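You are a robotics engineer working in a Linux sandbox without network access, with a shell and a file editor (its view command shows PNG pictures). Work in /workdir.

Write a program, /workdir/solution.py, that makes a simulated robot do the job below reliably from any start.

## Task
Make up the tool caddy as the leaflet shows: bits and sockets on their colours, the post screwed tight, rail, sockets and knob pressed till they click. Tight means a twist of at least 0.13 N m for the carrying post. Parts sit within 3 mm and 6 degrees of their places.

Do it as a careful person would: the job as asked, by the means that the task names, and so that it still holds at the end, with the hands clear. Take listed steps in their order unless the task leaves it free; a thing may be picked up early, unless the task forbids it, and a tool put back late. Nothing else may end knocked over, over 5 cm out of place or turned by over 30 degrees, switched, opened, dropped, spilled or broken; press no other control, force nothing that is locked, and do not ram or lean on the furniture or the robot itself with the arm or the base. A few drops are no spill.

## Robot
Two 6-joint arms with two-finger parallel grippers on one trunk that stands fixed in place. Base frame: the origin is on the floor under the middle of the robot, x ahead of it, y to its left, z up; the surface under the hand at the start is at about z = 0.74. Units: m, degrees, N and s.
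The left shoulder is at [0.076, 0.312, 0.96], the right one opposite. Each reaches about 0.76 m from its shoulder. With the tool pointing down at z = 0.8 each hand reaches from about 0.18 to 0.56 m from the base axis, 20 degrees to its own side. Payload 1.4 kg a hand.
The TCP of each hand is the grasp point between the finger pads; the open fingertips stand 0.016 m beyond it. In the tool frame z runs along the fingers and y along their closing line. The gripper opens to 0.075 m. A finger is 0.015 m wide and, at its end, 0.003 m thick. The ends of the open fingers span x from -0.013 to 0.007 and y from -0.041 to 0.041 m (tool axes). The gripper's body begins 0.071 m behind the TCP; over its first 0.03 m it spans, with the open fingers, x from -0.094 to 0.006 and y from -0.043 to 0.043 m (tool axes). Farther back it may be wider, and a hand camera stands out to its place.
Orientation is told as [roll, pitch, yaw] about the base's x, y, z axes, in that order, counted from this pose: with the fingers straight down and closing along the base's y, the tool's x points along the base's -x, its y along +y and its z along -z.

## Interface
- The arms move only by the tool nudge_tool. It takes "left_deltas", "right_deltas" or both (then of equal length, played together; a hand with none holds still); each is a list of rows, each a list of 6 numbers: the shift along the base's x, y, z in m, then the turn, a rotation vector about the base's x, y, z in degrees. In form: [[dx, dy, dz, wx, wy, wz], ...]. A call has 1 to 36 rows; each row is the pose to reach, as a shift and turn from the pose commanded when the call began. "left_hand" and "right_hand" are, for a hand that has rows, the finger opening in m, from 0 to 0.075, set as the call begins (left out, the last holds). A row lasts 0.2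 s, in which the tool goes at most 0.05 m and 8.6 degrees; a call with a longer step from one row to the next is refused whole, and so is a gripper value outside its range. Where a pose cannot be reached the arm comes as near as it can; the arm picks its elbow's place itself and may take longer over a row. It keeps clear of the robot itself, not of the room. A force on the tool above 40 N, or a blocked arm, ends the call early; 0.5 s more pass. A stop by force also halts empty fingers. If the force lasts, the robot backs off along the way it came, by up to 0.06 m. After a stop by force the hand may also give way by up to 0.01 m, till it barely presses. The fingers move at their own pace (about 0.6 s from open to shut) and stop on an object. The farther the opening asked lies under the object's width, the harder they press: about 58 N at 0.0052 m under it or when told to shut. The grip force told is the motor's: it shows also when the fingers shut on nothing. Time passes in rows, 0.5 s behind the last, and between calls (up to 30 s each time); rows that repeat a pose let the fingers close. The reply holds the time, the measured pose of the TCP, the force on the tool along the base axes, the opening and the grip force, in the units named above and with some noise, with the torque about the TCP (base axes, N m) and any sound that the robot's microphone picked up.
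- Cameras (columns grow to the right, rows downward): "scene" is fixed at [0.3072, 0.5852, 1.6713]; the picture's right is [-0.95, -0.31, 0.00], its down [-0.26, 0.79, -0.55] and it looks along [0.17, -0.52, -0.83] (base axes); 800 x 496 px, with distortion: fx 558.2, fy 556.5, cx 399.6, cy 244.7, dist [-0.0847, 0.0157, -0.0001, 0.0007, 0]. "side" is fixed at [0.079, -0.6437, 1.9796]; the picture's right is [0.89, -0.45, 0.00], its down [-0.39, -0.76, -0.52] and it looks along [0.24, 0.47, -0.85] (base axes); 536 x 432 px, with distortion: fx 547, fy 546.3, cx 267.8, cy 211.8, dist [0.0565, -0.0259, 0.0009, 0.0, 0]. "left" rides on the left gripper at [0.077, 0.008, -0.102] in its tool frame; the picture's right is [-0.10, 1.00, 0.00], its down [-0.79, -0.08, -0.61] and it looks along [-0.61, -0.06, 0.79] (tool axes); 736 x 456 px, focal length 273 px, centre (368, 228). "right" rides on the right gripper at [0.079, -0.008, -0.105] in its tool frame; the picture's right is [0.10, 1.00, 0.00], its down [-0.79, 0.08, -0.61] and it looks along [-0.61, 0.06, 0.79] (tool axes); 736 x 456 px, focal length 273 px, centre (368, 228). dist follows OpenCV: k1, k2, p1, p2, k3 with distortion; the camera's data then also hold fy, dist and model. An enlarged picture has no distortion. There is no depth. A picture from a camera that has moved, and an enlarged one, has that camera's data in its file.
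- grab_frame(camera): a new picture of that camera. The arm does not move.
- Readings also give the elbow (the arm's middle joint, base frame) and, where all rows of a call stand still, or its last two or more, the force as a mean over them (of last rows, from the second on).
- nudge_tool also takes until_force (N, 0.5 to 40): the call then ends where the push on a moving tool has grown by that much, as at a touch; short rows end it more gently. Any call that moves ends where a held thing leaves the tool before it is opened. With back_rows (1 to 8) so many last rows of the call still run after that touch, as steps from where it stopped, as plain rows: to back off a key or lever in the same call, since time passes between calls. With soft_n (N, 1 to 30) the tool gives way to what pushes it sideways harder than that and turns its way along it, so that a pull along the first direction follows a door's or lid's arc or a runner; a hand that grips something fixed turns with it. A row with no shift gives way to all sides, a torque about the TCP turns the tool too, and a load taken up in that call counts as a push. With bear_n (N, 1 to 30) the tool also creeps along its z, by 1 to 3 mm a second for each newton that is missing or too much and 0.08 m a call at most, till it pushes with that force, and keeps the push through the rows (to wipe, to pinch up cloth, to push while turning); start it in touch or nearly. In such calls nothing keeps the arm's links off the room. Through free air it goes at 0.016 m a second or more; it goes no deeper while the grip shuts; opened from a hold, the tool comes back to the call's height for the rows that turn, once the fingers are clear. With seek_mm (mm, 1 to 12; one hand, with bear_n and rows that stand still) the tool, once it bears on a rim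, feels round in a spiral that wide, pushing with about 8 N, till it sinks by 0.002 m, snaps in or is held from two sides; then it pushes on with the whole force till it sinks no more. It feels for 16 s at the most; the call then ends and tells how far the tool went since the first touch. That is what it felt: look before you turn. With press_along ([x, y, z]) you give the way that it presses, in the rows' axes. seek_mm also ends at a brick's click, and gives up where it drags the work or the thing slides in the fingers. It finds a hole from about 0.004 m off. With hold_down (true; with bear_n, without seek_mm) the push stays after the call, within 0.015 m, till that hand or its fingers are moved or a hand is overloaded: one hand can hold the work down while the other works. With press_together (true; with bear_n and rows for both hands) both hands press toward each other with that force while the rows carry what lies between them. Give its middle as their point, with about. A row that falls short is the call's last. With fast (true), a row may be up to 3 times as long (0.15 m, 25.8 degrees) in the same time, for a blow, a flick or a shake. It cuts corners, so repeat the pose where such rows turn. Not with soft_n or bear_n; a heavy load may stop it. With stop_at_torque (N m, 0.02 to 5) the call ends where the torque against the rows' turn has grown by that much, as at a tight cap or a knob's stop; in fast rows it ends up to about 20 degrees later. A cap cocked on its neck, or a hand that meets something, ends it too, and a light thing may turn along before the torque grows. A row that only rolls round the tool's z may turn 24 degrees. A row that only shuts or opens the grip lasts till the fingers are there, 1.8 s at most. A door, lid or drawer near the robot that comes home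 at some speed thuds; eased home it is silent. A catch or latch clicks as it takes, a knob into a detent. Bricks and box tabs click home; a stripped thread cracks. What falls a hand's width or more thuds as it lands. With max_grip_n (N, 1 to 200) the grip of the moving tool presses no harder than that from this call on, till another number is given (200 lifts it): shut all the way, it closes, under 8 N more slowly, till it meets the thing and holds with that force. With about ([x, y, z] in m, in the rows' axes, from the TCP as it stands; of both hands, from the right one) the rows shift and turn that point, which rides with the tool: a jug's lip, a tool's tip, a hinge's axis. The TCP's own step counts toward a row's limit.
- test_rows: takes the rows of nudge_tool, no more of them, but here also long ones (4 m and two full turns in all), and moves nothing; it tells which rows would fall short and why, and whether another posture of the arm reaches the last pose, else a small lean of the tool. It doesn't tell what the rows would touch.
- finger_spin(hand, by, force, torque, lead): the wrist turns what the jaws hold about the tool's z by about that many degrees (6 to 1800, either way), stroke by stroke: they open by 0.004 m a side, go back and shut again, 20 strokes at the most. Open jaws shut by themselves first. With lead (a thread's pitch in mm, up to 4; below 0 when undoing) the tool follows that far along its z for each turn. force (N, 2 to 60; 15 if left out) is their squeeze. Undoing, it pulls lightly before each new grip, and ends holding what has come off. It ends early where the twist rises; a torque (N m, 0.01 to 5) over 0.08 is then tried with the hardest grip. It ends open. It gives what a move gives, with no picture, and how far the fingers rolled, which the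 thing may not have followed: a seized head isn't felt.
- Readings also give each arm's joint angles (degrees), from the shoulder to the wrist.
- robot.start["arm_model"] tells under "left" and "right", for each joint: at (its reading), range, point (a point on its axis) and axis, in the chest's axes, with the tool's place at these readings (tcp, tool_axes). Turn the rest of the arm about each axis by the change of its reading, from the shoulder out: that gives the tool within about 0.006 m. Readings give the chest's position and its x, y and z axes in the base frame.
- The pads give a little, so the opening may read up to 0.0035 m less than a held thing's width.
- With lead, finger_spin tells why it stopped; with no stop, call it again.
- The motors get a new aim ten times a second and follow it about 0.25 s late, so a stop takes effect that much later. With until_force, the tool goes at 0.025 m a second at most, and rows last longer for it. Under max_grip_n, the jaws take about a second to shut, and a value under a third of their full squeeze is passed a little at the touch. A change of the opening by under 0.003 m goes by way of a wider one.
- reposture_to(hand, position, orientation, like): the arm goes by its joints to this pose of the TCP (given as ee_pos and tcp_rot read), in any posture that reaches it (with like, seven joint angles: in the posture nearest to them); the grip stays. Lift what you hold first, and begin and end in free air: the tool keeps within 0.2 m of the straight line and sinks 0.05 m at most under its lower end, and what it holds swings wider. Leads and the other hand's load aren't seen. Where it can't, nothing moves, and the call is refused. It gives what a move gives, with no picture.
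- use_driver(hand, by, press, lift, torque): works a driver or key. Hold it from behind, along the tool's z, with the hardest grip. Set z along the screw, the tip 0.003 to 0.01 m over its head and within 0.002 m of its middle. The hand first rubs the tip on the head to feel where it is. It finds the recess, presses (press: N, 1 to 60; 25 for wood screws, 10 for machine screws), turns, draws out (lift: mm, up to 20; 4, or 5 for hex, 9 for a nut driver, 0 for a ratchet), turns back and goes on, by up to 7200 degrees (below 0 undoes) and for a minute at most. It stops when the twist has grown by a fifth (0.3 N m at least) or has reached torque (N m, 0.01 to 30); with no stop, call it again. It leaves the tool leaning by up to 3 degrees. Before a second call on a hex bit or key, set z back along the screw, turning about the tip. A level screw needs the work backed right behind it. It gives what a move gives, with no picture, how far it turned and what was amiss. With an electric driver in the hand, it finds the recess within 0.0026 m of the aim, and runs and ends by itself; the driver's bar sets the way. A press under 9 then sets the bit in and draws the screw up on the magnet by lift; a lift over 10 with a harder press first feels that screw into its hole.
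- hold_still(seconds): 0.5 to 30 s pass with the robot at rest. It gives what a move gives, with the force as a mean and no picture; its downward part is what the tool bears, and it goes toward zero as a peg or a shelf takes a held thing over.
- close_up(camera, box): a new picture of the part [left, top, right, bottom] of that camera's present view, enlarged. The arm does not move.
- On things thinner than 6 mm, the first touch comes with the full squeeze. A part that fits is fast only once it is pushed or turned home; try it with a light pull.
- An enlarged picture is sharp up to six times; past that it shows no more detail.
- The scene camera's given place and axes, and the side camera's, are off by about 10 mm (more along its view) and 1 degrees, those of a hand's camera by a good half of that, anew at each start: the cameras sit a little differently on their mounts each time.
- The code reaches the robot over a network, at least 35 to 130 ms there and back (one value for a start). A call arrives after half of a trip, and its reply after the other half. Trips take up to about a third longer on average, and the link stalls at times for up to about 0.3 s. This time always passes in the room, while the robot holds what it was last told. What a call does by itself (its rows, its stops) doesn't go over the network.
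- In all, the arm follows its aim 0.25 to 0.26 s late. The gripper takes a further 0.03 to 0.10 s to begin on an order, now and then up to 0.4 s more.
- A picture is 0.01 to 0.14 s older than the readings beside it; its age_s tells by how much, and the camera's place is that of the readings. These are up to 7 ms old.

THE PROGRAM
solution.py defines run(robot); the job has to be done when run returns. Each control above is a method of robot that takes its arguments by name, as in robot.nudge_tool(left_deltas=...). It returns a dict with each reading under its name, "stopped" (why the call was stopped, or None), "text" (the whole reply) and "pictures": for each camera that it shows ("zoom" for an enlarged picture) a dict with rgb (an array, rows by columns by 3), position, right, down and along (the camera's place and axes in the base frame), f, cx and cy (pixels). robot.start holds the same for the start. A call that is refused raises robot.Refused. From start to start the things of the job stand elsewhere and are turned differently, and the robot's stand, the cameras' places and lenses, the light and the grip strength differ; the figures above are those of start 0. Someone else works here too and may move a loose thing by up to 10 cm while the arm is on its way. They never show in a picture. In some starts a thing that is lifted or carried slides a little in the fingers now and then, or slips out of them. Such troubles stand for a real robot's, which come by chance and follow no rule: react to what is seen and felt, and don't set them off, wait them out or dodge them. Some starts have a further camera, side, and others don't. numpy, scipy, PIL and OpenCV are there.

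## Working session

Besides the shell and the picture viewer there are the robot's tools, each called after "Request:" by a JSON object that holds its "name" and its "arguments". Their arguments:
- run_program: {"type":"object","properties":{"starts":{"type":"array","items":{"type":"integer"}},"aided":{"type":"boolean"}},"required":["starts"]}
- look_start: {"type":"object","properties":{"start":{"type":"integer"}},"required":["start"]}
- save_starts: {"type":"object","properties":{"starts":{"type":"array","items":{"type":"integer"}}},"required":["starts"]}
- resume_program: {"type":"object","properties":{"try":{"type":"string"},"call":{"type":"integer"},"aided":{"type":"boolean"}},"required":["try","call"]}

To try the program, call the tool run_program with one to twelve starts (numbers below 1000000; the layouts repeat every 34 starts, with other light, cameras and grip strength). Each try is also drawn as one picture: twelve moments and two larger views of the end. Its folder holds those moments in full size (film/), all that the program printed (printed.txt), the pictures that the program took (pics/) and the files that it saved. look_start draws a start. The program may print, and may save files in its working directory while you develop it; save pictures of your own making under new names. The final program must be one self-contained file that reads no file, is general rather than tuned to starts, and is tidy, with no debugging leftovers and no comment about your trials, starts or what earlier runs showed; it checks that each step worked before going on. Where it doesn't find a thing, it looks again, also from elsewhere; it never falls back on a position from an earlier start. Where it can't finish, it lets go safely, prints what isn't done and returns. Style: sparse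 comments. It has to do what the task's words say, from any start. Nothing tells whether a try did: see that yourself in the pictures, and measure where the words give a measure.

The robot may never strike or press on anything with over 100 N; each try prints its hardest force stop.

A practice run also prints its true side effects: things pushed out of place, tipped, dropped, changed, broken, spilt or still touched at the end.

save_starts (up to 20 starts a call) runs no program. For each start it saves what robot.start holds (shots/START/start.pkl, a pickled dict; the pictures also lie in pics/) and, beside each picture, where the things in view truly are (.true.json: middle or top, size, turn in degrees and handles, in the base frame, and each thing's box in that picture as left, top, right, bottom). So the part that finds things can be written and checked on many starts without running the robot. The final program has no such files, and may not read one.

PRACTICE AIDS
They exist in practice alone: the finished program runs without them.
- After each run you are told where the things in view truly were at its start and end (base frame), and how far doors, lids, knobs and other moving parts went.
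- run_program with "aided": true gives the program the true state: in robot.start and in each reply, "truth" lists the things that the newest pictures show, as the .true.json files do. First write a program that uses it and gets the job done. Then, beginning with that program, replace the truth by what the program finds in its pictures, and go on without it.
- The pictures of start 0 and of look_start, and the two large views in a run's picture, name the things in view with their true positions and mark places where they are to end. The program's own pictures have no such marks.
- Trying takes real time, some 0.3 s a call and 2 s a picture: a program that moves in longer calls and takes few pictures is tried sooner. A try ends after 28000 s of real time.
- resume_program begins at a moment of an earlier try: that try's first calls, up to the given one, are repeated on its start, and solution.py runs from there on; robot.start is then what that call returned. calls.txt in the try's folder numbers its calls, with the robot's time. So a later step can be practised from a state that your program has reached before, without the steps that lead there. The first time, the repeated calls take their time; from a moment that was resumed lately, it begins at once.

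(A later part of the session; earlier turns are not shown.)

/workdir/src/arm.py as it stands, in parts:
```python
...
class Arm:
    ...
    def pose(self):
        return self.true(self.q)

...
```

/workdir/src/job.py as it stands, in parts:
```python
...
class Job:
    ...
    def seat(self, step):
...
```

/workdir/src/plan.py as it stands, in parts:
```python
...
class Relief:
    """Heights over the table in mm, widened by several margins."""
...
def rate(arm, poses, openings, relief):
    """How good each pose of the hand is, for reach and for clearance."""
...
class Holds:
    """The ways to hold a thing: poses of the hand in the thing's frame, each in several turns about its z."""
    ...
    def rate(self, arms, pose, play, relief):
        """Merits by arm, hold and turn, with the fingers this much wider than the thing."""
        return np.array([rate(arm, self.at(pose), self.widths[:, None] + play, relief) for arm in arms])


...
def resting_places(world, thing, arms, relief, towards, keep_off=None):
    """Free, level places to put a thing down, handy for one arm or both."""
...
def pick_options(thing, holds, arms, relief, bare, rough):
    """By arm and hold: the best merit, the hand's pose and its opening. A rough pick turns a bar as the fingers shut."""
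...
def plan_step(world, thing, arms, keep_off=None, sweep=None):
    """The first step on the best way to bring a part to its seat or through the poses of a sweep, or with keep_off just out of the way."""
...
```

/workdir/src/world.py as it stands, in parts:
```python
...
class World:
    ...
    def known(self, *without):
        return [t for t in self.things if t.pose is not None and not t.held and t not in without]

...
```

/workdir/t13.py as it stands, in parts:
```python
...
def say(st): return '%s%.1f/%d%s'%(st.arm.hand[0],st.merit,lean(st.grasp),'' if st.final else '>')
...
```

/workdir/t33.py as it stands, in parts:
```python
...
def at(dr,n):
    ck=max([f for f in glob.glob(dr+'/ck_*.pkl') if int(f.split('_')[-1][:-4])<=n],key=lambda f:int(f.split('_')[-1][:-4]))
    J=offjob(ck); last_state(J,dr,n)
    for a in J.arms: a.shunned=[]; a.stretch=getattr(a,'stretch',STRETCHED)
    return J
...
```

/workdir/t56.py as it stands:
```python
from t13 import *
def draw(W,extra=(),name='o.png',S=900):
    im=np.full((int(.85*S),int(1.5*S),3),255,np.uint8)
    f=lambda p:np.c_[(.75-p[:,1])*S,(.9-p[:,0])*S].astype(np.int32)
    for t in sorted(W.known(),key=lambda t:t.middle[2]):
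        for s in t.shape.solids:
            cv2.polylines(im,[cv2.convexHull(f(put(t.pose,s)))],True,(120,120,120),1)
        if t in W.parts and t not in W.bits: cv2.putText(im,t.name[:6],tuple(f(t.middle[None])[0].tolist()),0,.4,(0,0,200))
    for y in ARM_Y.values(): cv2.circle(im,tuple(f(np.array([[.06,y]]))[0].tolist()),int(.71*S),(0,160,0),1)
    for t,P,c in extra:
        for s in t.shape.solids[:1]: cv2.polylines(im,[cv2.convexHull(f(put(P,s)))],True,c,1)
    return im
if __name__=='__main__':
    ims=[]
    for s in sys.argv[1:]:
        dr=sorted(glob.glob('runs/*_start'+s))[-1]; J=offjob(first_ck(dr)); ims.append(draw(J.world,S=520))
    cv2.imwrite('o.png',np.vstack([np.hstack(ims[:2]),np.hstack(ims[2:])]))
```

```bash
cd /workdir && grep -v "settle\|tip\| go \|base first" runs/045_start158/dbg.txt | awk '/== holder/{p=1} p' | cut -c1-150 | head -150
```

```text
 784 == holder t=1292 cpu=177 MB=259
 784 == base t=1292 cpu=177 MB=259
 784 take red bit left -0.8 final tilt 0 [0.456 0.278 0.744]
 788    sight 0.58 [-0.9 -0.6  0.3  0.  -0.  -0. ]
 795    grip 8.3 of 9.3 [-0.2 -0.7  1.3  0.1 -0.  -0. ]
 799    held 0.93 93 [ 0.1 -0.2  0.7 -0.1  0.   0. ]
 799    base 0.93 153 [ 0.2  1.1  0.6 -0.2 -0.1  0. ]
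 799    carrier 0.89 213 [-0.6  0.4  0.4  0.   0.  -0.1]
 807    base 0.88 177 [ 0.4 -0.7  1.  -0.3 -0.1  0. ]
 807    seated red bit 0.42 [-1.  -0.7  3.7  0.  -0.1  0. ]
 807 == red bit t=1319 cpu=178 MB=259
 807 == base t=1319 cpu=178 MB=259
 807 take orange bit left -1.5 final tilt 8 [ 0.279 -0.06   0.742]
 811    sight 0.67 [ 0.2 -1.5  0.4  0.   0.   0. ]
 817    grip 8.6 of 9.3 [ 0.2  1.   1.3 -0.3 -0.1 -0.2]
 821    held 0.88 85 [-0.8  0.  -0.3  0.  -0.1 -0. ]
 821    base 0.95 141 [-2.1  0.6  0.7 -0.3 -0.1  0.1]
 821    carrier 0.86 139 [-0.7 -0.3  0.6  0.  -0.   0.2]
 830    base 0.88 148 [ 0.2 -0.4  1.1 -0.2 -0.1 -0. ]
 830    seated orange bit 0.23 [-0.2  1.1  2.2 -0.2 -0.1  0. ]
 838 find base 0.93 [-0.   1.2 -0.4 -0.3 -0.1  0. ]
 838    seated orange bit 0.60 [ 1.6 -0.1  1.  -0.1 -0.  -0. ]
 838 == orange bit t=1361 cpu=180 MB=259
 838 == base t=1361 cpu=180 MB=259
 838 take yellow bit left -1.5 final tilt 8 [0.458 0.386 0.744]
 841    sight 0.45 [-1.5  0.4  0.4 -0.  -0.  -0. ]
 847    grip 8.3 of 9.3 [ 0.9 -0.1  2.  -0.1 -0.   0.2]
 852    held 0.95 81 [ 1.1  0.  -0.6 -0.1 -1.1  0. ]
 852    base 0.92 145 [ 0.9 -1.   1.  -0.2 -0.1 -0.2]
 852    carrier 0.91 131 [-0.6  0.2  0.8 -0.  -0.  -0.2]
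 861    base 0.88 133 [ 0.3 -0.7  0.8 -0.2  0.  -0.1]
 861    seated yellow bit 0.22 [-0.1  0.1  1.7  0.2  0.1 -0. ]
 869 find base 0.90 [-1.5  1.5  0.5 -0.3  0.   0.3]
 869    seated yellow bit 0.58 [ 1.  -0.8  1.  -0.  -0.1  0. ]
 869 == yellow bit t=1402 cpu=182 MB=259
 869 == base t=1402 cpu=182 MB=259
 869 take white bit right -6.3 staging tilt 0 [0.281 0.039 0.74 ]
 873    sight 0.72 [-2.1 -0.   0.6  0.   0.   0. ]
 879    grip 8.0 of 9.3 [-0.6  0.1 -0.6  0.4 -0.3  0. ]
 883    held 0.88 86 [ 0.4  0.1 -0.1  0.1 -0.7  0. ]
 929 find base 0.92 [ 1.4 -0.8 -0.1 -0.2 -0.1 -0.3]
 929 tray 0.56
 929 tray 0.56
 929 leaflet 0.53
 929 block 0.62
 929 bits [0.38 0.25] [0.08 0.14]
 929 found green bit 0.24 [-0.     0.     1.     0.347  0.074  0.757]
 929 found blue bit 0.29 [0.584 0.809 0.073 0.338 0.031 0.774]
 929 found white bit 0.32 [0.001 0.001 1.    0.343 0.009 0.765]
 929 == green bit t=1498 cpu=221 MB=259
 929 == base t=1498 cpu=221 MB=259
 929 take white bit left -6.3 staging tilt 0 [0.343 0.009 0.765]
 933    sight 0.16 [-4.1  3.3  0.  -0.  -0.  -0. ]
 933 TROUBLE blue bit it is not where it was
 994 find base 0.95 [ 0.9  0.8 -0.7  0.1  0.1  0. ]
 994 tray 0.55
 994 tray 0.53
 994 leaflet 0.51
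 994 block 0.59
 994 bits [0.43 0.28] [0.1  0.18]
 994 found blue bit 0.33 [ 0.    -0.     1.     0.347  0.052  0.757]
 994 found white bit 0.25 [0.    0.    1.    0.35  0.011 0.76 ]
 994 == blue bit t=1594 cpu=242 MB=259
 994 == base t=1594 cpu=242 MB=259
 994 take purple bit left -4.0 final tilt 23 [0.458 0.348 0.744]
 998    sight 0.66 [ 1.5  0.6  0.7  0.  -0.  -0. ]
1005    grip 8.3 of 9.3 [ 1.   0.3  1.4  0.1 -0.1  0.1]
1009    held 0.91 143 [-0.7 -0.1 -0.1 -0.1  0.6 -0. ]
1009    base 0.97 216 [-0.2 -0.9 -0.  -0.3 -0.1  0.1]
1009    carrier 0.96 164 [-0.9 -0.1  0.5  0.  -0.  -0.2]
1017    base 0.96 195 [-0.6  1.   0.3 -0.2 -0.1  0.1]
1017    seated purple bit 0.62 [-0.1  0.3  1.4 -0.1 -0.  -0. ]
1017 == purple bit t=1639 cpu=244 MB=259
1017 == base t=1639 cpu=244 MB=259
1017 take white bit left -1.6 final tilt 0 [0.35  0.011 0.76 ]
1021    sight 0.11 [ 0.9 -2.7  0.   0.   0.   0. ]
1021 TROUBLE white bit it is not where it was
1059 find base 0.87 [-0.8 -0.2  0.3 -0.1  0.1  0.2]
1059 tray 0.57
1059 tray 0.56
1059 leaflet 0.53
1059 block 0.65
1059 bits [0.21] [0.11]
1059 found white bit 0.23 [0.    0.    1.    0.344 0.009 0.757]
1059 == white bit t=1686 cpu=254 MB=259
1059 == base t=1686 cpu=254 MB=259
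1059 take black bit left -0.8 final tilt 0 [0.458 0.313 0.744]
1063    sight 0.56 [-1.2  2.   0.2  0.  -0.  -0. ]
1067    grip 8.1 of 9.3 [-0.1  0.3  0.9 -0.   0.1  0.1]
1071    held 0.85 91 [-0.1 -0.1 -0.2 -0.   0.7 -0. ]
1071    base 0.98 250 [ 0.1 -0.   0.8 -0.3 -0.1 -0.2]
1071    carrier 0.90 252 [-0.8 -0.2  0.7  0.   0.  -0.2]
1078    base 0.97 257 [-0.1 -0.4  1.2 -0.2 -0.1 -0. ]
1078    seated black bit 0.41 [ 0.1 -0.1  1.3 -0.1  0.  -0. ]
1078 == black bit t=1721 cpu=255 MB=259
1078 == base t=1721 cpu=255 MB=259
1090 find base 0.88 [ 0.4  0.1  0.3 -0.2  0.1  0.1]
1090    seated level 0.79 [ 0.4 -0.6  1.2  1.1  0.5 -0.9]
1090    seated driver 0.53 [-0.5 -1.7  0.3  0.4 -0.6 -0.5]
1090    seated holder 0.72 [ 0.1 -0.4  0.4  0.5 -0.  -0.1]
1090    seated red bit 0.57 [-0.8 -1.3  3.1 -0.1  0.1 -0. ]
1090    seated orange bit 0.74 [ 0.2 -0.3  1.9 -0.1  0.  -0. ]
1090    seated yellow bit 0.52 [-0.4 -1.2  2.1  0.   0.1  0. ]
1090    seated green bit 0.24 [ 2.2 -2.5 -4.1 -0.  -0.  -0. ]
1090    seated blue bit 0.28 [-1.6 -2.4 -3.9 -0.   0.1  0. ]
1090    seated purple bit 0.53 [-0.1 -1.5  2.4  0.1  0.1  0. ]
1090    seated white bit 0.30 [-0.7  0.4 -5.6  0.2  0.1 -0. ]
1090    seated black bit 0.68 [-0.5 -2.3 -4.1  0.   0.1 -0. ]
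1141 find base 0.90 [-0.  -0.1  0.9 -0.2  0.  -0.3]
1141 tray 0.57
1141 tray 0.56
1141 leaflet 0.53
1141 block 0.60
1141 found green bit 0.28 [-0.002  0.001  1.     0.352  0.073  0.756]
1141 found blue bit 0.32 [-0.733  0.675 -0.084  0.371  0.031  0.781]
1141 found white bit 0.26 [ 0.    -0.     1.     0.344  0.003  0.761]
1141 == green bit t=1798 cpu=275 MB=259
1141 == base t=1798 cpu=275 MB=259
1202 find base 0.92 [ 1.9  0.1 -0.8 -0.1  0.1 -0. ]
1202 tray 0.56
1202 tray 0.54
1202 leaflet 0.52
1202 block 0.59
1202 found blue bit 0.23 [ 0.228 -0.012 -0.974  0.375 -0.005  0.819]
1241 find base 0.96 [-2.7  0.9  1.  -0.3  0.1  0.2]
1241 tray 0.56
1241 tray 0.56
1241 leaflet 0.52
1241 block 0.62
1241 found blue bit 0.22 [-0.642  0.765 -0.057  0.364  0.034  0.778]
1279 find base 0.90 [ 2.7 -1.1 -0.5 -0.1  0.1 -0.2]
1279 tray 0.57
1279 tray 0.56
1279 leaflet 0.53
1279 block 0.59
1279 found blue bit 0.26 [ 0.    -0.     1.     0.35   0.051  0.756]
1279 == blue bit t=2025 cpu=346 MB=259
1279 == base t=2025 cpu=346 MB=259
1289 find base 0.88 [-1.7  0.4  0.4 -0.3  0.1  0.4]
1289    seated level 0.80 [ 0.3 -0.2  0.7  0.8  0.6 -0.8]
1289    seated driver 0.53 [-0.6 -1.1 -0.2 -0.3 -0.3 -0.3]
1289    seated holder 0.77 [-0.  -0.6  0.4  0.5 -0.2 -0.3]
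1289    seated red bit 0.57 [-0.7 -1.   2.3  0.   0.1 -0. ]
1289    seated orange bit 0.75 [-0.  -0.4  1.9 -0.1 -0.  -0. ]
1289    seated yellow bit 0.55 [-0.4 -1.1  1.6  0.   0.   0. ]
1289    seated green bit 0.11 [-1.6  0.8 -1.3  0.  -0.1  0. ]
1289    seated blue bit 0.18 [-1.9 -2.5 -3.3 -0.   0.1  0. ]
1289    seated purple bit 0.55 [-0.1 -1.3  2.2  0.2  0.2  0. ]
1289    seated white bit 0.18 [ 1.8  2.8  1.3  0.1 -0.1 -0. ]
1289    seated black bit 0.68 [-0.2 -2.3 -4.2 -0.   0.1  0. ]
```

```bash
cd /workdir && grep -v "settle\|tip\|base first" runs/045_start158/dbg.txt | awk '$1>=640 && $1<=784 || $1>=869 && $1<=890' | cut -c1-150 | head -60; echo; echo ==== 190;  grep -v "settle\|tip\|base first\|tray\|leaflet\|block\| bits " runs/045_start190/dbg.txt | awk '$1>=466' | grep -v "found [^o]" | cut -c1-150 | head -120
```

```text
 640    go [-0.3  0.6  0.  -8. ] [-0.7  0.4 -0.3  0.1  0.1  0.1] CLICK
 644    base 0.98 191 [ 0.5 -0.4  0.9 -0.1 -0.  -0.1]
 644    seated purple socket 0.76 [-1.3 -0.1  2.6 -0.2  0.1 -0. ]
 644 == purple socket t=1055 cpu=122 MB=259
 644 == base t=1055 cpu=122 MB=259
 644 take white bit left -6.4 staging tilt 0 [0.506 0.385 0.744]
 648    sight 0.74 [-0.2  1.   0.6  0.   0.  -0. ]
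 652    grip 8.3 of 9.3 [ 0.4 -0.4  1.  -0.1 -0.2  0.1]
 656    held 0.90 89 [-0.3 -0.1 -0.  -0.1 -0.8  0. ]
 658    go [-0. -0. -4. -1.] [ 1.4 -0.4  1.  -0.1 -0.  -0.2] 
 661 take orange bit left -6.4 staging tilt 0 [0.504 0.313 0.744]
 665    sight 0.57 [-0.8  0.5  0.5  0.   0.  -0. ]
 672    grip 8.2 of 9.3 [-0.5 -0.2  0.3  0.   0.1 -0.1]
 676    held 0.99 88 [ 0.8 -0.1  0.7 -0.1 -0.6 -0. ]
 678    go [-0. -0. -4. -1.] [-0.3 -0.2  2.  -0.1  0.  -0.2] 
 681 take green bit left -6.4 staging tilt 0 [0.505 0.349 0.744]
 685    sight 0.63 [-0.8  1.5  0.3  0.   0.   0. ]
 689    grip 8.1 of 9.3 [-1.  -0.4  0.7  0.   0.1  0.1]
 693    held first 0.71
 693    held 0.75 92 [ 1.1 -0.2 -0.2 -0.1  0.6 -0. ]
 695    go [-0. -0. -4. -1.] [-1.3  0.1 -0.2 -0.1  0.2  0. ] 
 698 take blue bit left -6.3 staging tilt 0 [0.504 0.277 0.744]
 702    sight 0.56 [-0.7  1.9  0.3  0.   0.   0. ]
 709    grip 8.2 of 9.3 [-0.3  0.2  0.1 -0.2  0.1  0.1]
 713    held first 0.73
 713    held 0.74 93 [ 0.5 -0.1 -0.2 -0.1  1.   0. ]
 717    go [-0. -0. -4. -1.] [ 2.6 -0.4  0.4 -0.1 -0.7  0.3] 
 758 find base 0.88 [ 0.   0.4  0.9 -0.1 -0.1 -0. ]
 758 tray 0.57
 758 tray 0.57
 758 leaflet 0.46
 758 block 0.54
 758 bits [0.35 0.23 0.39 0.31] [0.11 0.11 0.11 0.19]
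 758 found holder 0.72 [-0.005  0.003  1.     0.572  0.319  0.744]
 758 found orange bit 0.65 [-0.001 -0.001  1.     0.279 -0.06   0.742]
 758 found green bit 0.29 [ 0.344 -0.939 -0.025  0.314  0.105  0.758]
 758 found blue bit 0.37 [-0.002  0.001  1.     0.385  0.007  0.758]
 758 found white bit 0.08 [0.001 0.    1.    0.354 0.007 0.762]
 758 take holder left -3.3 final tilt 8 [0.572 0.319 0.744]
 761    sight 0.69 [ 0.8  1.3  1.2  0.  -0.3 -0. ]
 771    grip 23.5 of 24.0 [-0.2 -0.6  0.3  0.2 -0.   0.1]
 775    held 0.91 217 [-1.4  0.1  2.4 -0.1  0.4  0.3]
 775    base 0.93 149 [-0.  -0.6  0.6 -0.2  0.  -0.2]
 779    go [ 4.5 -4.   7.  -1.7] [ 7.1 -3.  10.5 -6.1 -2.2 -0.3] 
 780    go [ 0.  0.  0. -4.] [ 0.1  0.9  1.8 -0.  -0.3 -0.2] 
 784    base 0.91 154 [-0.3 -0.2  1.4 -0.4 -0.2  0.1]
 784    seated holder 0.80 [-1.1  0.6  2.9 -0.3  0.1 -0.1]
 784 == holder t=1292 cpu=177 MB=259
 784 == base t=1292 cpu=177 MB=259
 784 take red bit left -0.8 final tilt 0 [0.456 0.278 0.744]
 869 find base 0.90 [-1.5  1.5  0.5 -0.3  0.   0.3]
 869    seated yellow bit 0.58 [ 1.  -0.8  1.  -0.  -0.1  0. ]
 869 == yellow bit t=1402 cpu=182 MB=259
 869 == base t=1402 cpu=182 MB=259
 869 take white bit right -6.3 staging tilt 0 [0.281 0.039 0.74 ]
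 873    sight 0.72 [-2.1 -0.   0.6  0.   0.   0. ]
 879    grip 8.0 of 9.3 [-0.6  0.1 -0.6  0.4 -0.3  0. ]
 883    held 0.88 86 [ 0.4  0.1 -0.1  0.1 -0.7  0. ]
 887    go [-0. -0. -4. -1.] [-1.6  0.3 -0.5  0.1  0.1 -0.1] 

==== 190
 466    base 0.96 203 [ 0.8  0.   0.4 -0.3 -0.1 -0.1]
 466    seated red socket 0.80 [ 0.7  0.1  0.4  0.1  0.  -0. ]
 466 == red socket t=753 cpu=113 MB=263
 466 == base t=753 cpu=113 MB=263
 466 take orange socket right -0.5 final tilt 8 [ 0.317 -0.498  0.742]
 471    sight 0.89 [-1.   1.  -0.3 -0.  -0.   0. ]
 478    grip 16.6 of 18.0 [ 1.2 -0.   0.6 -0.   0.2  0. ]
 479 stop stopped in row 7 (right hand): the held thing left the tool; the commanded pose is now the
 480 relax [-0.1  0.2 -0.   0.1  0.   0. ] None
 480 TROUBLE orange socket it slipped out of the fingers
 541 find base 0.91 [-1.6  1.1 -0.2 -0.1 -0.3  0.1]
 541 found orange socket 0.60 [ 0.989  0.14  -0.047  0.267 -0.509  0.75 ]
 541 take orange socket right -15.8 staging tilt 3 [ 0.267 -0.509  0.75 ]
 544    sight 0.52 [-0.1  1.8 -2.4 -1.4  1.8 -0. ]
 554    grip 16.5 of 18.0 [ 0.4  0.7  1.5 -0.1  0.   0. ]
 557    held first 0.74
 557    held 0.76 182 [ 0.2 -0.2  0.7 -0.  -0.9 -0. ]
 560    go [ 4.  0. -0. -0.] [-1.1  0.4  0.1  0.1  0.2  0.1] 
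 601 find base 0.91 [-1.5  0.   0.1 -0.2 -0.1  0.2]
 601 found orange socket 0.61 [ 0.391  0.92  -0.009  0.34  -0.494  0.749]
 601 take orange socket right -14.8 staging tilt 1 [ 0.34  -0.494  0.749]
 604    sight 0.73 [ 0.9  1.8 -0.8 -0.7 -0.9  0. ]
 609    grip 16.7 of 18.0 [-0.   0.7  0.8 -0.2 -0.2  0.2]
 614    held 0.91 184 [ 0.6 -0.1  0.2  0.  -0.4  0. ]
 617    go [ 4.  0. -0. -0.] [-0.5 -1.3  1.1 -0.   0.  -0. ] 
 658 find base 0.96 [ 0.6 -0.7 -0.1 -0.  -0.1 -0.1]
 658 found orange socket 0.53 [ 0.41   0.909 -0.081  0.334 -0.493  0.751]
 658 take orange socket right -14.8 staging tilt 5 [ 0.334 -0.493  0.751]
 661    sight 0.54 [ 0.2  0.5 -0.  -4.2  0.7  0. ]
 671    grip 17.0 of 18.0 [-0.1  0.5 -0.1 -0.  -0.   0.2]
 676    held first 0.74
 676    held 0.75 189 [-0.8 -0.2 -1.4 -0.   0.9  0. ]
 680    go [ 4.  0. -0. -0.] [-2.3 -0.  -0.   0.1 -0.2  0.1] 
 744 find base 0.86 [ 0.7  0.3  0.1 -0.1 -0.2 -0. ]
 744 found orange socket 0.59 [ 0.418  0.908 -0.028  0.336 -0.495  0.749]
 744 take orange socket right -15.2 staging tilt 2 [ 0.336 -0.495  0.749]
 747    sight 0.73 [ 0.3  1.3 -0.2 -1.9  0.7  0. ]
 753    grip 16.5 of 18.0 [ 0.1  0.4  0.2  0.2  0.2 -0. ]
 758    held 0.92 183 [ 0.6  0.   0.2  0.1 -0.1 -0. ]
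 760    go [ 4.  0. -0. -0.] [-0.2 -1.5 -0.9  0.1  0.1 -0.5] 
 801 find base 0.91 [-1.   0.2  0.4 -0.2 -0.1  0.1]
 801 found orange socket 0.57 [ 0.415  0.908 -0.051  0.333 -0.49   0.75 ]
 801 take orange socket right -14.8 staging tilt 3 [ 0.333 -0.49   0.75 ]
 804    sight 0.50 [ 0.6  1.5 -0.7 -2.4  0.5  0. ]
 810    grip 16.5 of 18.0 [ 0.1  0.8  1.6 -0.2  0.2  0. ]
 815    held first 0.76
 815    held 0.76 185 [ 0.  -0.1 -0.3 -0.   0.4  0. ]
 819    go [ 4.  0. -0. -0.] [-1.7 -0.2  0.2 -0.1  0.1 -0.3] 
 860 find base 0.97 [ 0.5  0.  -0.   0.  -0.1 -0. ]
 860 found orange socket 0.59 [ 0.417  0.909 -0.016  0.336 -0.494  0.749]
 860 take orange socket right -14.8 staging tilt 1 [ 0.336 -0.494  0.749]
 863    sight 0.71 [ 0.7  2.  -0.2 -1.2  0.7  0. ]
 867    grip 16.6 of 18.0 [ 0.1  0.5  0.2 -0.1 -0.1 -0.4]
 872    held 0.94 185 [ 0.8 -0.1 -0.1 -0.1  0.1 -0. ]
 875    go [ 4.  0. -0. -0.] [-0.2 -0.7 -0.1  0.2 -0.   0.1] 
 939 find base 0.85 [ 0.3 -0.1 -0.1 -0.1 -0.2 -0.1]
 939 found orange socket 0.51 [ 0.401  0.913 -0.071  0.335 -0.492  0.75 ]
 939 take orange socket right -14.8 staging tilt 4 [ 0.335 -0.492  0.75 ]
 942    sight 0.48 [ 0.4  1.9 -0.8 -3.2 -0.1  0. ]
 947    grip 16.3 of 18.0 [-0.3  0.4  0.4 -0.1 -0.1 -0.1]
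 952    held first 0.76
 952    held 0.77 184 [-0.1 -0.1 -1.5  0.   0.6 -0. ]
 955    go [ 4.  0. -0. -0.] [-2.  -1.  -1.2  0.1  0.2  0.1] 
 996 find base 0.91 [-0.8  0.3  0.5 -0.2 -0.1  0.1]
 996 found orange socket 0.62 [ 0.404  0.914 -0.019  0.335 -0.492  0.749]
 996 take orange socket right -14.8 staging tilt 1 [ 0.335 -0.492  0.749]
 999    sight 0.71 [ 0.7  1.3 -0.4 -1.5 -0.5  0. ]
1006    grip 16.6 of 18.0 [-0.4  0.8  1.3 -0.2 -0.1  0.1]
1011    held 0.94 185 [ 0.7  0.1 -0.2  0.1 -0.1  0. ]
1013    go [ 4.  0. -0. -0.] [-0.3 -1.   1.1 -0.1  0.1 -0.4] 
1054 find base 0.96 [ 0.2 -0.6  0.1 -0.1 -0.1 -0. ]
1054 found orange socket 0.53 [ 0.4    0.913 -0.077  0.335 -0.492  0.75 ]
1054 STOP the orange socket cannot be put in place 
```

```bash
cd /workdir && cat > t64.py <<'E'
from t33 import *
from t56 import draw
J=at('runs/045_start190',604); W,arms=J.world,J.arms; p=W.sockets[1]; p.handled=True
print(p.pose.round(3)); s=plan_step(W,p,arms); print(say(s),s.target.round(3))
relief,bare=Relief(W.known()),Relief(W.known(p)); holds=Holds(p); seat=W.base.pose@p.seat
lean=np.degrees(np.arctan2(holds.poses[:,0,2],-holds.poses[:,2,2])).round()
ends=(holds.rate(arms,seat,.005,bare)-(holds.costs+5*holds.makeshift)[:,None]).max(-1)
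def show(m): return [(a,int(i),int(lean[i]),round(float(m[a,i]),1)) for a in (0,1) for i in np.flatnonzero(m[a]>-500) if abs(lean[i])<60]
print('ends',show(ends))
print('at target',show(holds.rate(arms,s.target,.016,bare).max(-1)))
print('pick at target',show(pick_options(p.at(s.target),holds,arms,Relief(W.known(p)+[p.at(s.target)]),bare,False)[0]))
print('pick here',show(pick_options(p,holds,arms,relief,bare,False)[0]))
for P in resting_places(W,p,arms,bare,seat[:3,3]):
    m=show(holds.rate(arms,P,.016,bare).max(-1)); m=[x for x in m if x[1]>=33]
    if m: print(P[:3,3].round(2),P[:3,2].round(2),m)
cv2.imwrite('o.png',draw(W,S=700))
E
python3 t64.py
```

```text
[[-0.914 -0.007  0.406  0.339]
 [ 0.406 -0.     0.914 -0.494]
 [-0.006  1.     0.003  0.751]
 [ 0.     0.     0.     1.   ]]
r-14.4/0> [[-0.     0.914 -0.407  0.346]
 [ 0.    -0.407 -0.914 -0.467]
 [-1.    -0.     0.     0.749]
 [ 0.     0.     0.     1.   ]]
ends [(0, 0, -24, -3.2), (0, 1, -16, -2.5), (0, 2, -8, -1.9), (0, 5, 16, -1.4), (0, 6, 23, -1.6), (0, 7, 30, -1.8), (0, 8, 36, -2.1), (0, 9, 42, -1.9), (0, 10, 47, -1.9), (0, 11, -24, -2.4), (0, 12, -16, -2.3), (0, 13, -8, -1.9), (0, 14, 0, -2.1), (0, 16, 16, -1.4), (0, 17, 23, -1.6), (0, 18, 30, -1.8), (0, 19, 36, -1.3), (0, 20, 42, -2.3), (0, 21, 47, -1.9), (0, 22, -24, -2.9), (0, 23, -16, -2.9), (0, 24, -8, -2.2), (0, 25, 0, -2.3), (0, 26, 8, -2.4), (0, 27, 16, -2.0), (0, 28, 23, -2.2), (0, 29, 30, -2.4), (0, 30, 36, -1.9), (0, 31, 42, -2.2), (0, 32, 47, -2.5), (0, 33, 40, -7.7), (0, 34, 40, -7.4), (0, 35, 40, -7.9), (0, 36, 40, -7.8), (0, 37, 40, -8.1), (0, 38, 46, -7.3), (0, 39, 46, -8.5), (0, 40, 46, -8.2), (0, 41, 46, -8.1), (0, 42, 46, -8.4), (0, 43, 52, -7.7), (0, 44, 52, -8.1), (0, 45, 52, -8.6), (0, 46, 52, -8.5), (0, 47, 52, -8.8), (1, 0, -24,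 -6.0), (1, 1, -16, -3.4), (1, 2, -8, -2.2), (1, 3, 0, -1.3), (1, 4, 8, -1.3), (1, 5, 16, -1.4), (1, 6, 23, -1.6), (1, 7, 30, -1.8), (1, 8, 36, -2.1), (1, 9, 42, -1.6), (1, 10, 47, -1.9), (1, 11, -24, -3.6), (1, 12, -16, -3.1), (1, 13, -8, -2.6), (1, 14, 0, -0.6), (1, 15, 8, -0.5), (1, 16, 16, -1.4), (1, 17, 23, -1.6), (1, 18, 30, -1.8), (1, 19, 36, -1.3), (1, 20, 42, -2.0), (1, 21, 47, -1.9), (1, 22, -24, -4.2), (1, 23, -16, -3.6), (1, 24, -8, -2.0), (1, 25, 0, -1.0), (1, 26, 8, -1.1), (1, 27, 16, -1.9), (1, 28, 23, -2.1), (1, 29, 30, -2.4), (1, 30, 36, -1.8), (1, 31, 42, -2.2), (1, 32, 47, -2.5), (1, 33, 40, -7.7), (1, 34, 40, -7.4), (1, 35, 40, -7.9), (1, 36, 40, -7.8), (1, 37, 40, -8.1), (1, 38, 46, -7.2), (1, 39, 46, -8.5), (1, 40, 46, -8.2), (1, 41, 46, -8.1), (1, 42, 46, -8.4), (1, 43, 52, -7.6), (1, 44, 52, -8.1), (1, 45, 52, -8.6), (1, 46, 52, -8.5), (1, 47, 52, -8.8)]
at target [(1, 45, 52, -3.8), (1, 46, 52, -1.8), (1, 47, 52, -1.8)]
pick at target [(1, 45, 52, -3.8), (1, 46, 52, -1.8), (1, 47, 52, -1.8)]
pick here []
[ 0.28 -0.06  0.74] [0. 0. 1.] [(0, 33, 40, -1.1), (0, 34, 40, -1.1), (0, 35, 40, -1.1), (0, 36, 40, -1.1), (0, 37, 40, -1.1), (0, 38, 46, -1.4), (0, 39, 46, -1.4), (0, 40, 46, -1.4), (0, 41, 46, -1.4), (0, 42, 46, -1.4), (0, 43, 52, -2.6), (0, 44, 52, -2.6), (0, 45, 52, -1.8), (0, 46, 52, -1.8), (0, 47, 52, -1.8), (1, 33, 40, -1.1), (1, 34, 40, -1.1), (1, 35, 40, -1.1), (1, 36, 40, -1.1), (1, 37, 40, -1.1), (1, 38, 46, -1.4), (1, 39, 46, -1.4), (1, 40, 46, -1.4), (1, 41, 46, -1.4), (1, 42, 46, -1.4), (1, 43, 52, -2.6), (1, 44, 52, -2.6), (1, 45, 52, -1.8), (1, 46, 52, -1.8), (1, 47, 52, -1.8)]
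[0.24 0.02 0.74] [0. 0. 1.] [(0, 33, 40, -1.3), (0, 34, 40, -1.2), (0, 35, 40, -1.1), (0, 36, 40, -1.1), (0, 37, 40, -1.1), (0, 38, 46, -1.5), (0, 39, 46, -1.5), (0, 40, 46, -1.5), (0, 41, 46, -1.5), (0, 42, 46, -1.5), (0, 43, 52, -2.7), (0, 44, 52, -2.7), (0, 45, 52, -1.9), (0, 46, 52, -1.9), (0, 47, 52, -1.9), (1, 33, 40, -1.3), (1, 34, 40, -1.2), (1, 35, 40, -1.2), (1, 36, 40, -1.1), (1, 37, 40, -1.1), (1, 38, 46, -1.5), (1, 39, 46, -1.5), (1, 40, 46, -1.5), (1, 41, 46, -1.5), (1, 42, 46, -1.5), (1, 43, 52, -2.6), (1, 44, 52, -2.6), (1, 45, 52, -1.8), (1, 46, 52, -1.8), (1, 47, 52, -1.8)]
[0.4  0.08 0.74] [0. 0. 1.] [(0, 33, 40, -1.1), (0, 34, 40, -1.1), (0, 35, 40, -1.1), (0, 36, 40, -1.1), (0, 37, 40, -1.1), (0, 38, 46, -1.4), (0, 39, 46, -1.4), (0, 40, 46, -1.4), (0, 41, 46, -1.4), (0, 42, 46, -1.4), (0, 43, 52, -2.6), (0, 44, 52, -2.6), (0, 45, 52, -1.8), (0, 46, 52, -1.8), (0, 47, 52, -1.8), (1, 33, 40, -1.1), (1, 34, 40, -1.1), (1, 35, 40, -1.1), (1, 36, 40, -1.1), (1, 37, 40, -1.1), (1, 38, 46, -1.5), (1, 39, 46, -1.5), (1, 40, 46, -1.4), (1, 41, 46, -1.4), (1, 42, 46, -1.4), (1, 43, 52, -2.6), (1, 44, 52, -2.6), (1, 45, 52, -1.9), (1, 46, 52, -1.8), (1, 47, 52, -1.8)]
[ 0.34 -0.48  0.74] [0. 0. 1.] [(1, 33, 40, -1.1), (1, 34, 40, -1.1), (1, 35, 40, -1.1), (1, 36, 40, -1.1), (1, 37, 40, -1.1), (1, 38, 46, -1.4), (1, 39, 46, -1.4), (1, 40, 46, -1.4), (1, 41, 46, -1.4), (1, 42, 46, -1.4), (1, 43, 52, -2.6), (1, 44, 52, -2.6), (1, 45, 52, -1.8), (1, 46, 52, -1.8), (1, 47, 52, -1.8)]
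[ 0.44 -0.32  0.74] [0. 0. 1.] [(1, 33, 40, -1.1), (1, 34, 40, -1.1), (1, 35, 40, -1.1), (1, 36, 40, -1.1), (1, 37, 40, -1.1), (1, 38, 46, -1.4), (1, 39, 46, -1.4), (1, 40, 46, -1.4), (1, 41, 46, -1.4), (1, 42, 46, -1.4), (1, 43, 52, -2.6), (1, 44, 52, -1.8), (1, 45, 52, -1.8), (1, 46, 52, -1.8), (1, 47, 52, -1.8)]
[ 0.42 -0.5   0.74] [0. 0. 1.] [(1, 33, 40, -1.1), (1, 34, 40, -1.1), (1, 35, 40, -1.1), (1, 36, 40, -1.1), (1, 37, 40, -1.1), (1, 38, 46, -1.5), (1, 39, 46, -1.4), (1, 40, 46, -1.4), (1, 41, 46, -1.4), (1, 42, 46, -1.4), (1, 43, 52, -2.6), (1, 44, 52, -2.6), (1, 45, 52, -1.8), (1, 46, 52, -1.8), (1, 47, 52, -1.8)]
[ 0.28 -0.04  0.74] [0. 0. 1.] [(0, 33, 40, -1.1), (0, 34, 40, -1.1), (0, 35, 40, -1.1), (0, 36, 40, -1.1), (0, 37, 40, -1.1), (0, 38, 46, -1.4), (0, 39, 46, -1.4), (0, 40, 46, -1.4), (0, 41, 46, -1.4), (0, 42, 46, -1.4), (0, 43, 52, -2.6), (0, 44, 52, -2.6), (0, 45, 52, -1.9), (0, 46, 52, -1.9), (0, 47, 52, -1.9), (1, 33, 40, -1.1), (1, 34, 40, -1.1), (1, 35, 40, -1.1), (1, 36, 40, -1.1), (1, 37, 40, -1.1), (1, 38, 46, -1.4), (1, 39, 46, -1.4), (1, 40, 46, -1.4), (1, 41, 46, -1.4), (1, 42, 46, -1.4), (1, 43, 52, -2.6), (1, 44, 52, -2.6), (1, 45, 52, -1.8), (1, 46, 52, -1.8), (1, 47, 52, -1.8)]
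[0.26 0.04 0.74] [0. 0. 1.] [(0, 33, 40, -1.1), (0, 34, 40, -1.1), (0, 35, 40, -1.1), (0, 36, 40, -1.1), (0, 37, 40, -1.1), (0, 38, 46, -1.4), (0, 39, 46, -1.4), (0, 40, 46, -1.4), (0, 41, 46, -1.4), (0, 42, 46, -1.4), (0, 43, 52, -2.6), (0, 44, 52, -2.6), (0, 45, 52, -1.8), (0, 46, 52, -1.8), (0, 47, 52, -1.8), (1, 33, 40, -1.9), (1, 34, 40, -1.9), (1, 35, 40, -1.9), (1, 36, 40, -1.9), (1, 37, 40, -1.9), (1, 38, 46, -2.2), (1, 39, 46, -2.2), (1, 40, 46, -2.2), (1, 41, 46, -2.2), (1, 42, 46, -2.2), (1, 43, 52, -2.6), (1, 44, 52, -2.6), (1, 45, 52, -2.6), (1, 46, 52, -2.6), (1, 47, 52, -2.6)]
[ 0.28 -0.12  0.74] [0. 0. 1.] [(0, 33, 40, -1.1), (0, 34, 40, -1.1), (0, 35, 40, -1.1), (0, 36, 40, -1.1), (0, 37, 40, -1.1), (0, 38, 46, -1.4), (0, 39, 46, -1.5), (0, 40, 46, -1.5), (0, 41, 46, -1.5), (0, 42, 46, -1.6), (0, 43, 52, -2.6), (0, 44, 52, -2.6), (0, 45, 52, -1.9), (0, 46, 52, -2.0), (0, 47, 52, -2.0), (1, 33, 40, -1.1), (1, 34, 40, -1.1), (1, 35, 40, -1.1), (1, 36, 40, -1.1), (1, 37, 40, -1.1), (1, 38, 46, -1.5), (1, 39, 46, -1.5), (1, 40, 46, -1.5), (1, 41, 46, -1.5), (1, 42, 46, -1.5), (1, 43, 52, -2.7), (1, 44, 52, -2.7), (1, 45, 52, -1.9), (1, 46, 52, -1.9), (1, 47, 52, -1.9)]
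[ 0.34 -0.47  0.75] [ 0. -1.  0.] [(1, 45, 52, -4.6), (1, 46, 52, -2.6), (1, 47, 52, -2.6)]
[ 0.28 -0.11  0.75] [ 0. -1.  0.] [(1, 45, 52, -3.9), (1, 46, 52, -1.9), (1, 47, 52, -1.9)]
[0.23 0.03 0.75] [ 0.41 -0.91  0.  ] [(1, 45, 52, -4.3)]
[0.23 0.01 0.75] [0.59 0.81 0.  ] [(0, 46, 52, -3.8), (0, 47, 52, -1.8)]
[0.25 0.03 0.75] [0.59 0.81 0.  ] [(0, 45, 52, -3.8), (0, 46, 52, -1.8), (0, 47, 52, -1.8)]
[0.24 0.01 0.75] [0.21 0.98 0.  ] [(0, 45, 52, -4.9), (0, 46, 52, -2.9), (0, 47, 52, -2.8)]
[0.26 0.03 0.75] [0.21 0.98 0.  ] [(0, 45, 52, -4.4), (0, 46, 52, -2.4), (0, 47, 52, -2.3)]
[ 0.34 -0.49  0.75] [-0.21  0.98  0.  ] [(1, 45, 52, -4.8), (1, 46, 52, -2.8), (1, 47, 52, -2.8)]
[0.41 0.07 0.75] [-0.87  0.5   0.  ] [(1, 45, 52, -3.8), (1, 46, 52, -1.8), (1, 47, 52, -1.8)]
[0.41 0.08 0.75] [-0.99  0.1   0.  ] [(1, 45, 52, -4.9), (1, 46, 52, -2.9), (1, 47, 52, -2.9)]
[ 0.35 -0.48  0.75] [-0.95 -0.31  0.  ] [(1, 45, 52, -4.5), (1, 46, 52, -2.4), (1, 47, 52, -2.4)]
[ 0.35 -0.47  0.75] [-0.74 -0.67  0.  ] [(1, 45, 52, -3.8), (1, 46, 52, -1.8), (1, 47, 52, -1.8)]
[ 0.43 -0.49  0.75] [-0.74 -0.67  0.  ] [(1, 45, 52, -3.8), (1, 46, 52, -1.8), (1, 47, 52, -1.8)]
[ 0.35 -0.47  0.75] [-0.41 -0.91  0.  ] [(1, 45, 52, -3.8), (1, 46, 52, -1.8), (1, 47, 52, -1.8)]
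[ 0.43 -0.49  0.75] [-0.41 -0.91  0.  ] [(1, 45, 52, -3.8), (1, 46, 52, -1.8), (1, 47, 52, -1.9)]
```

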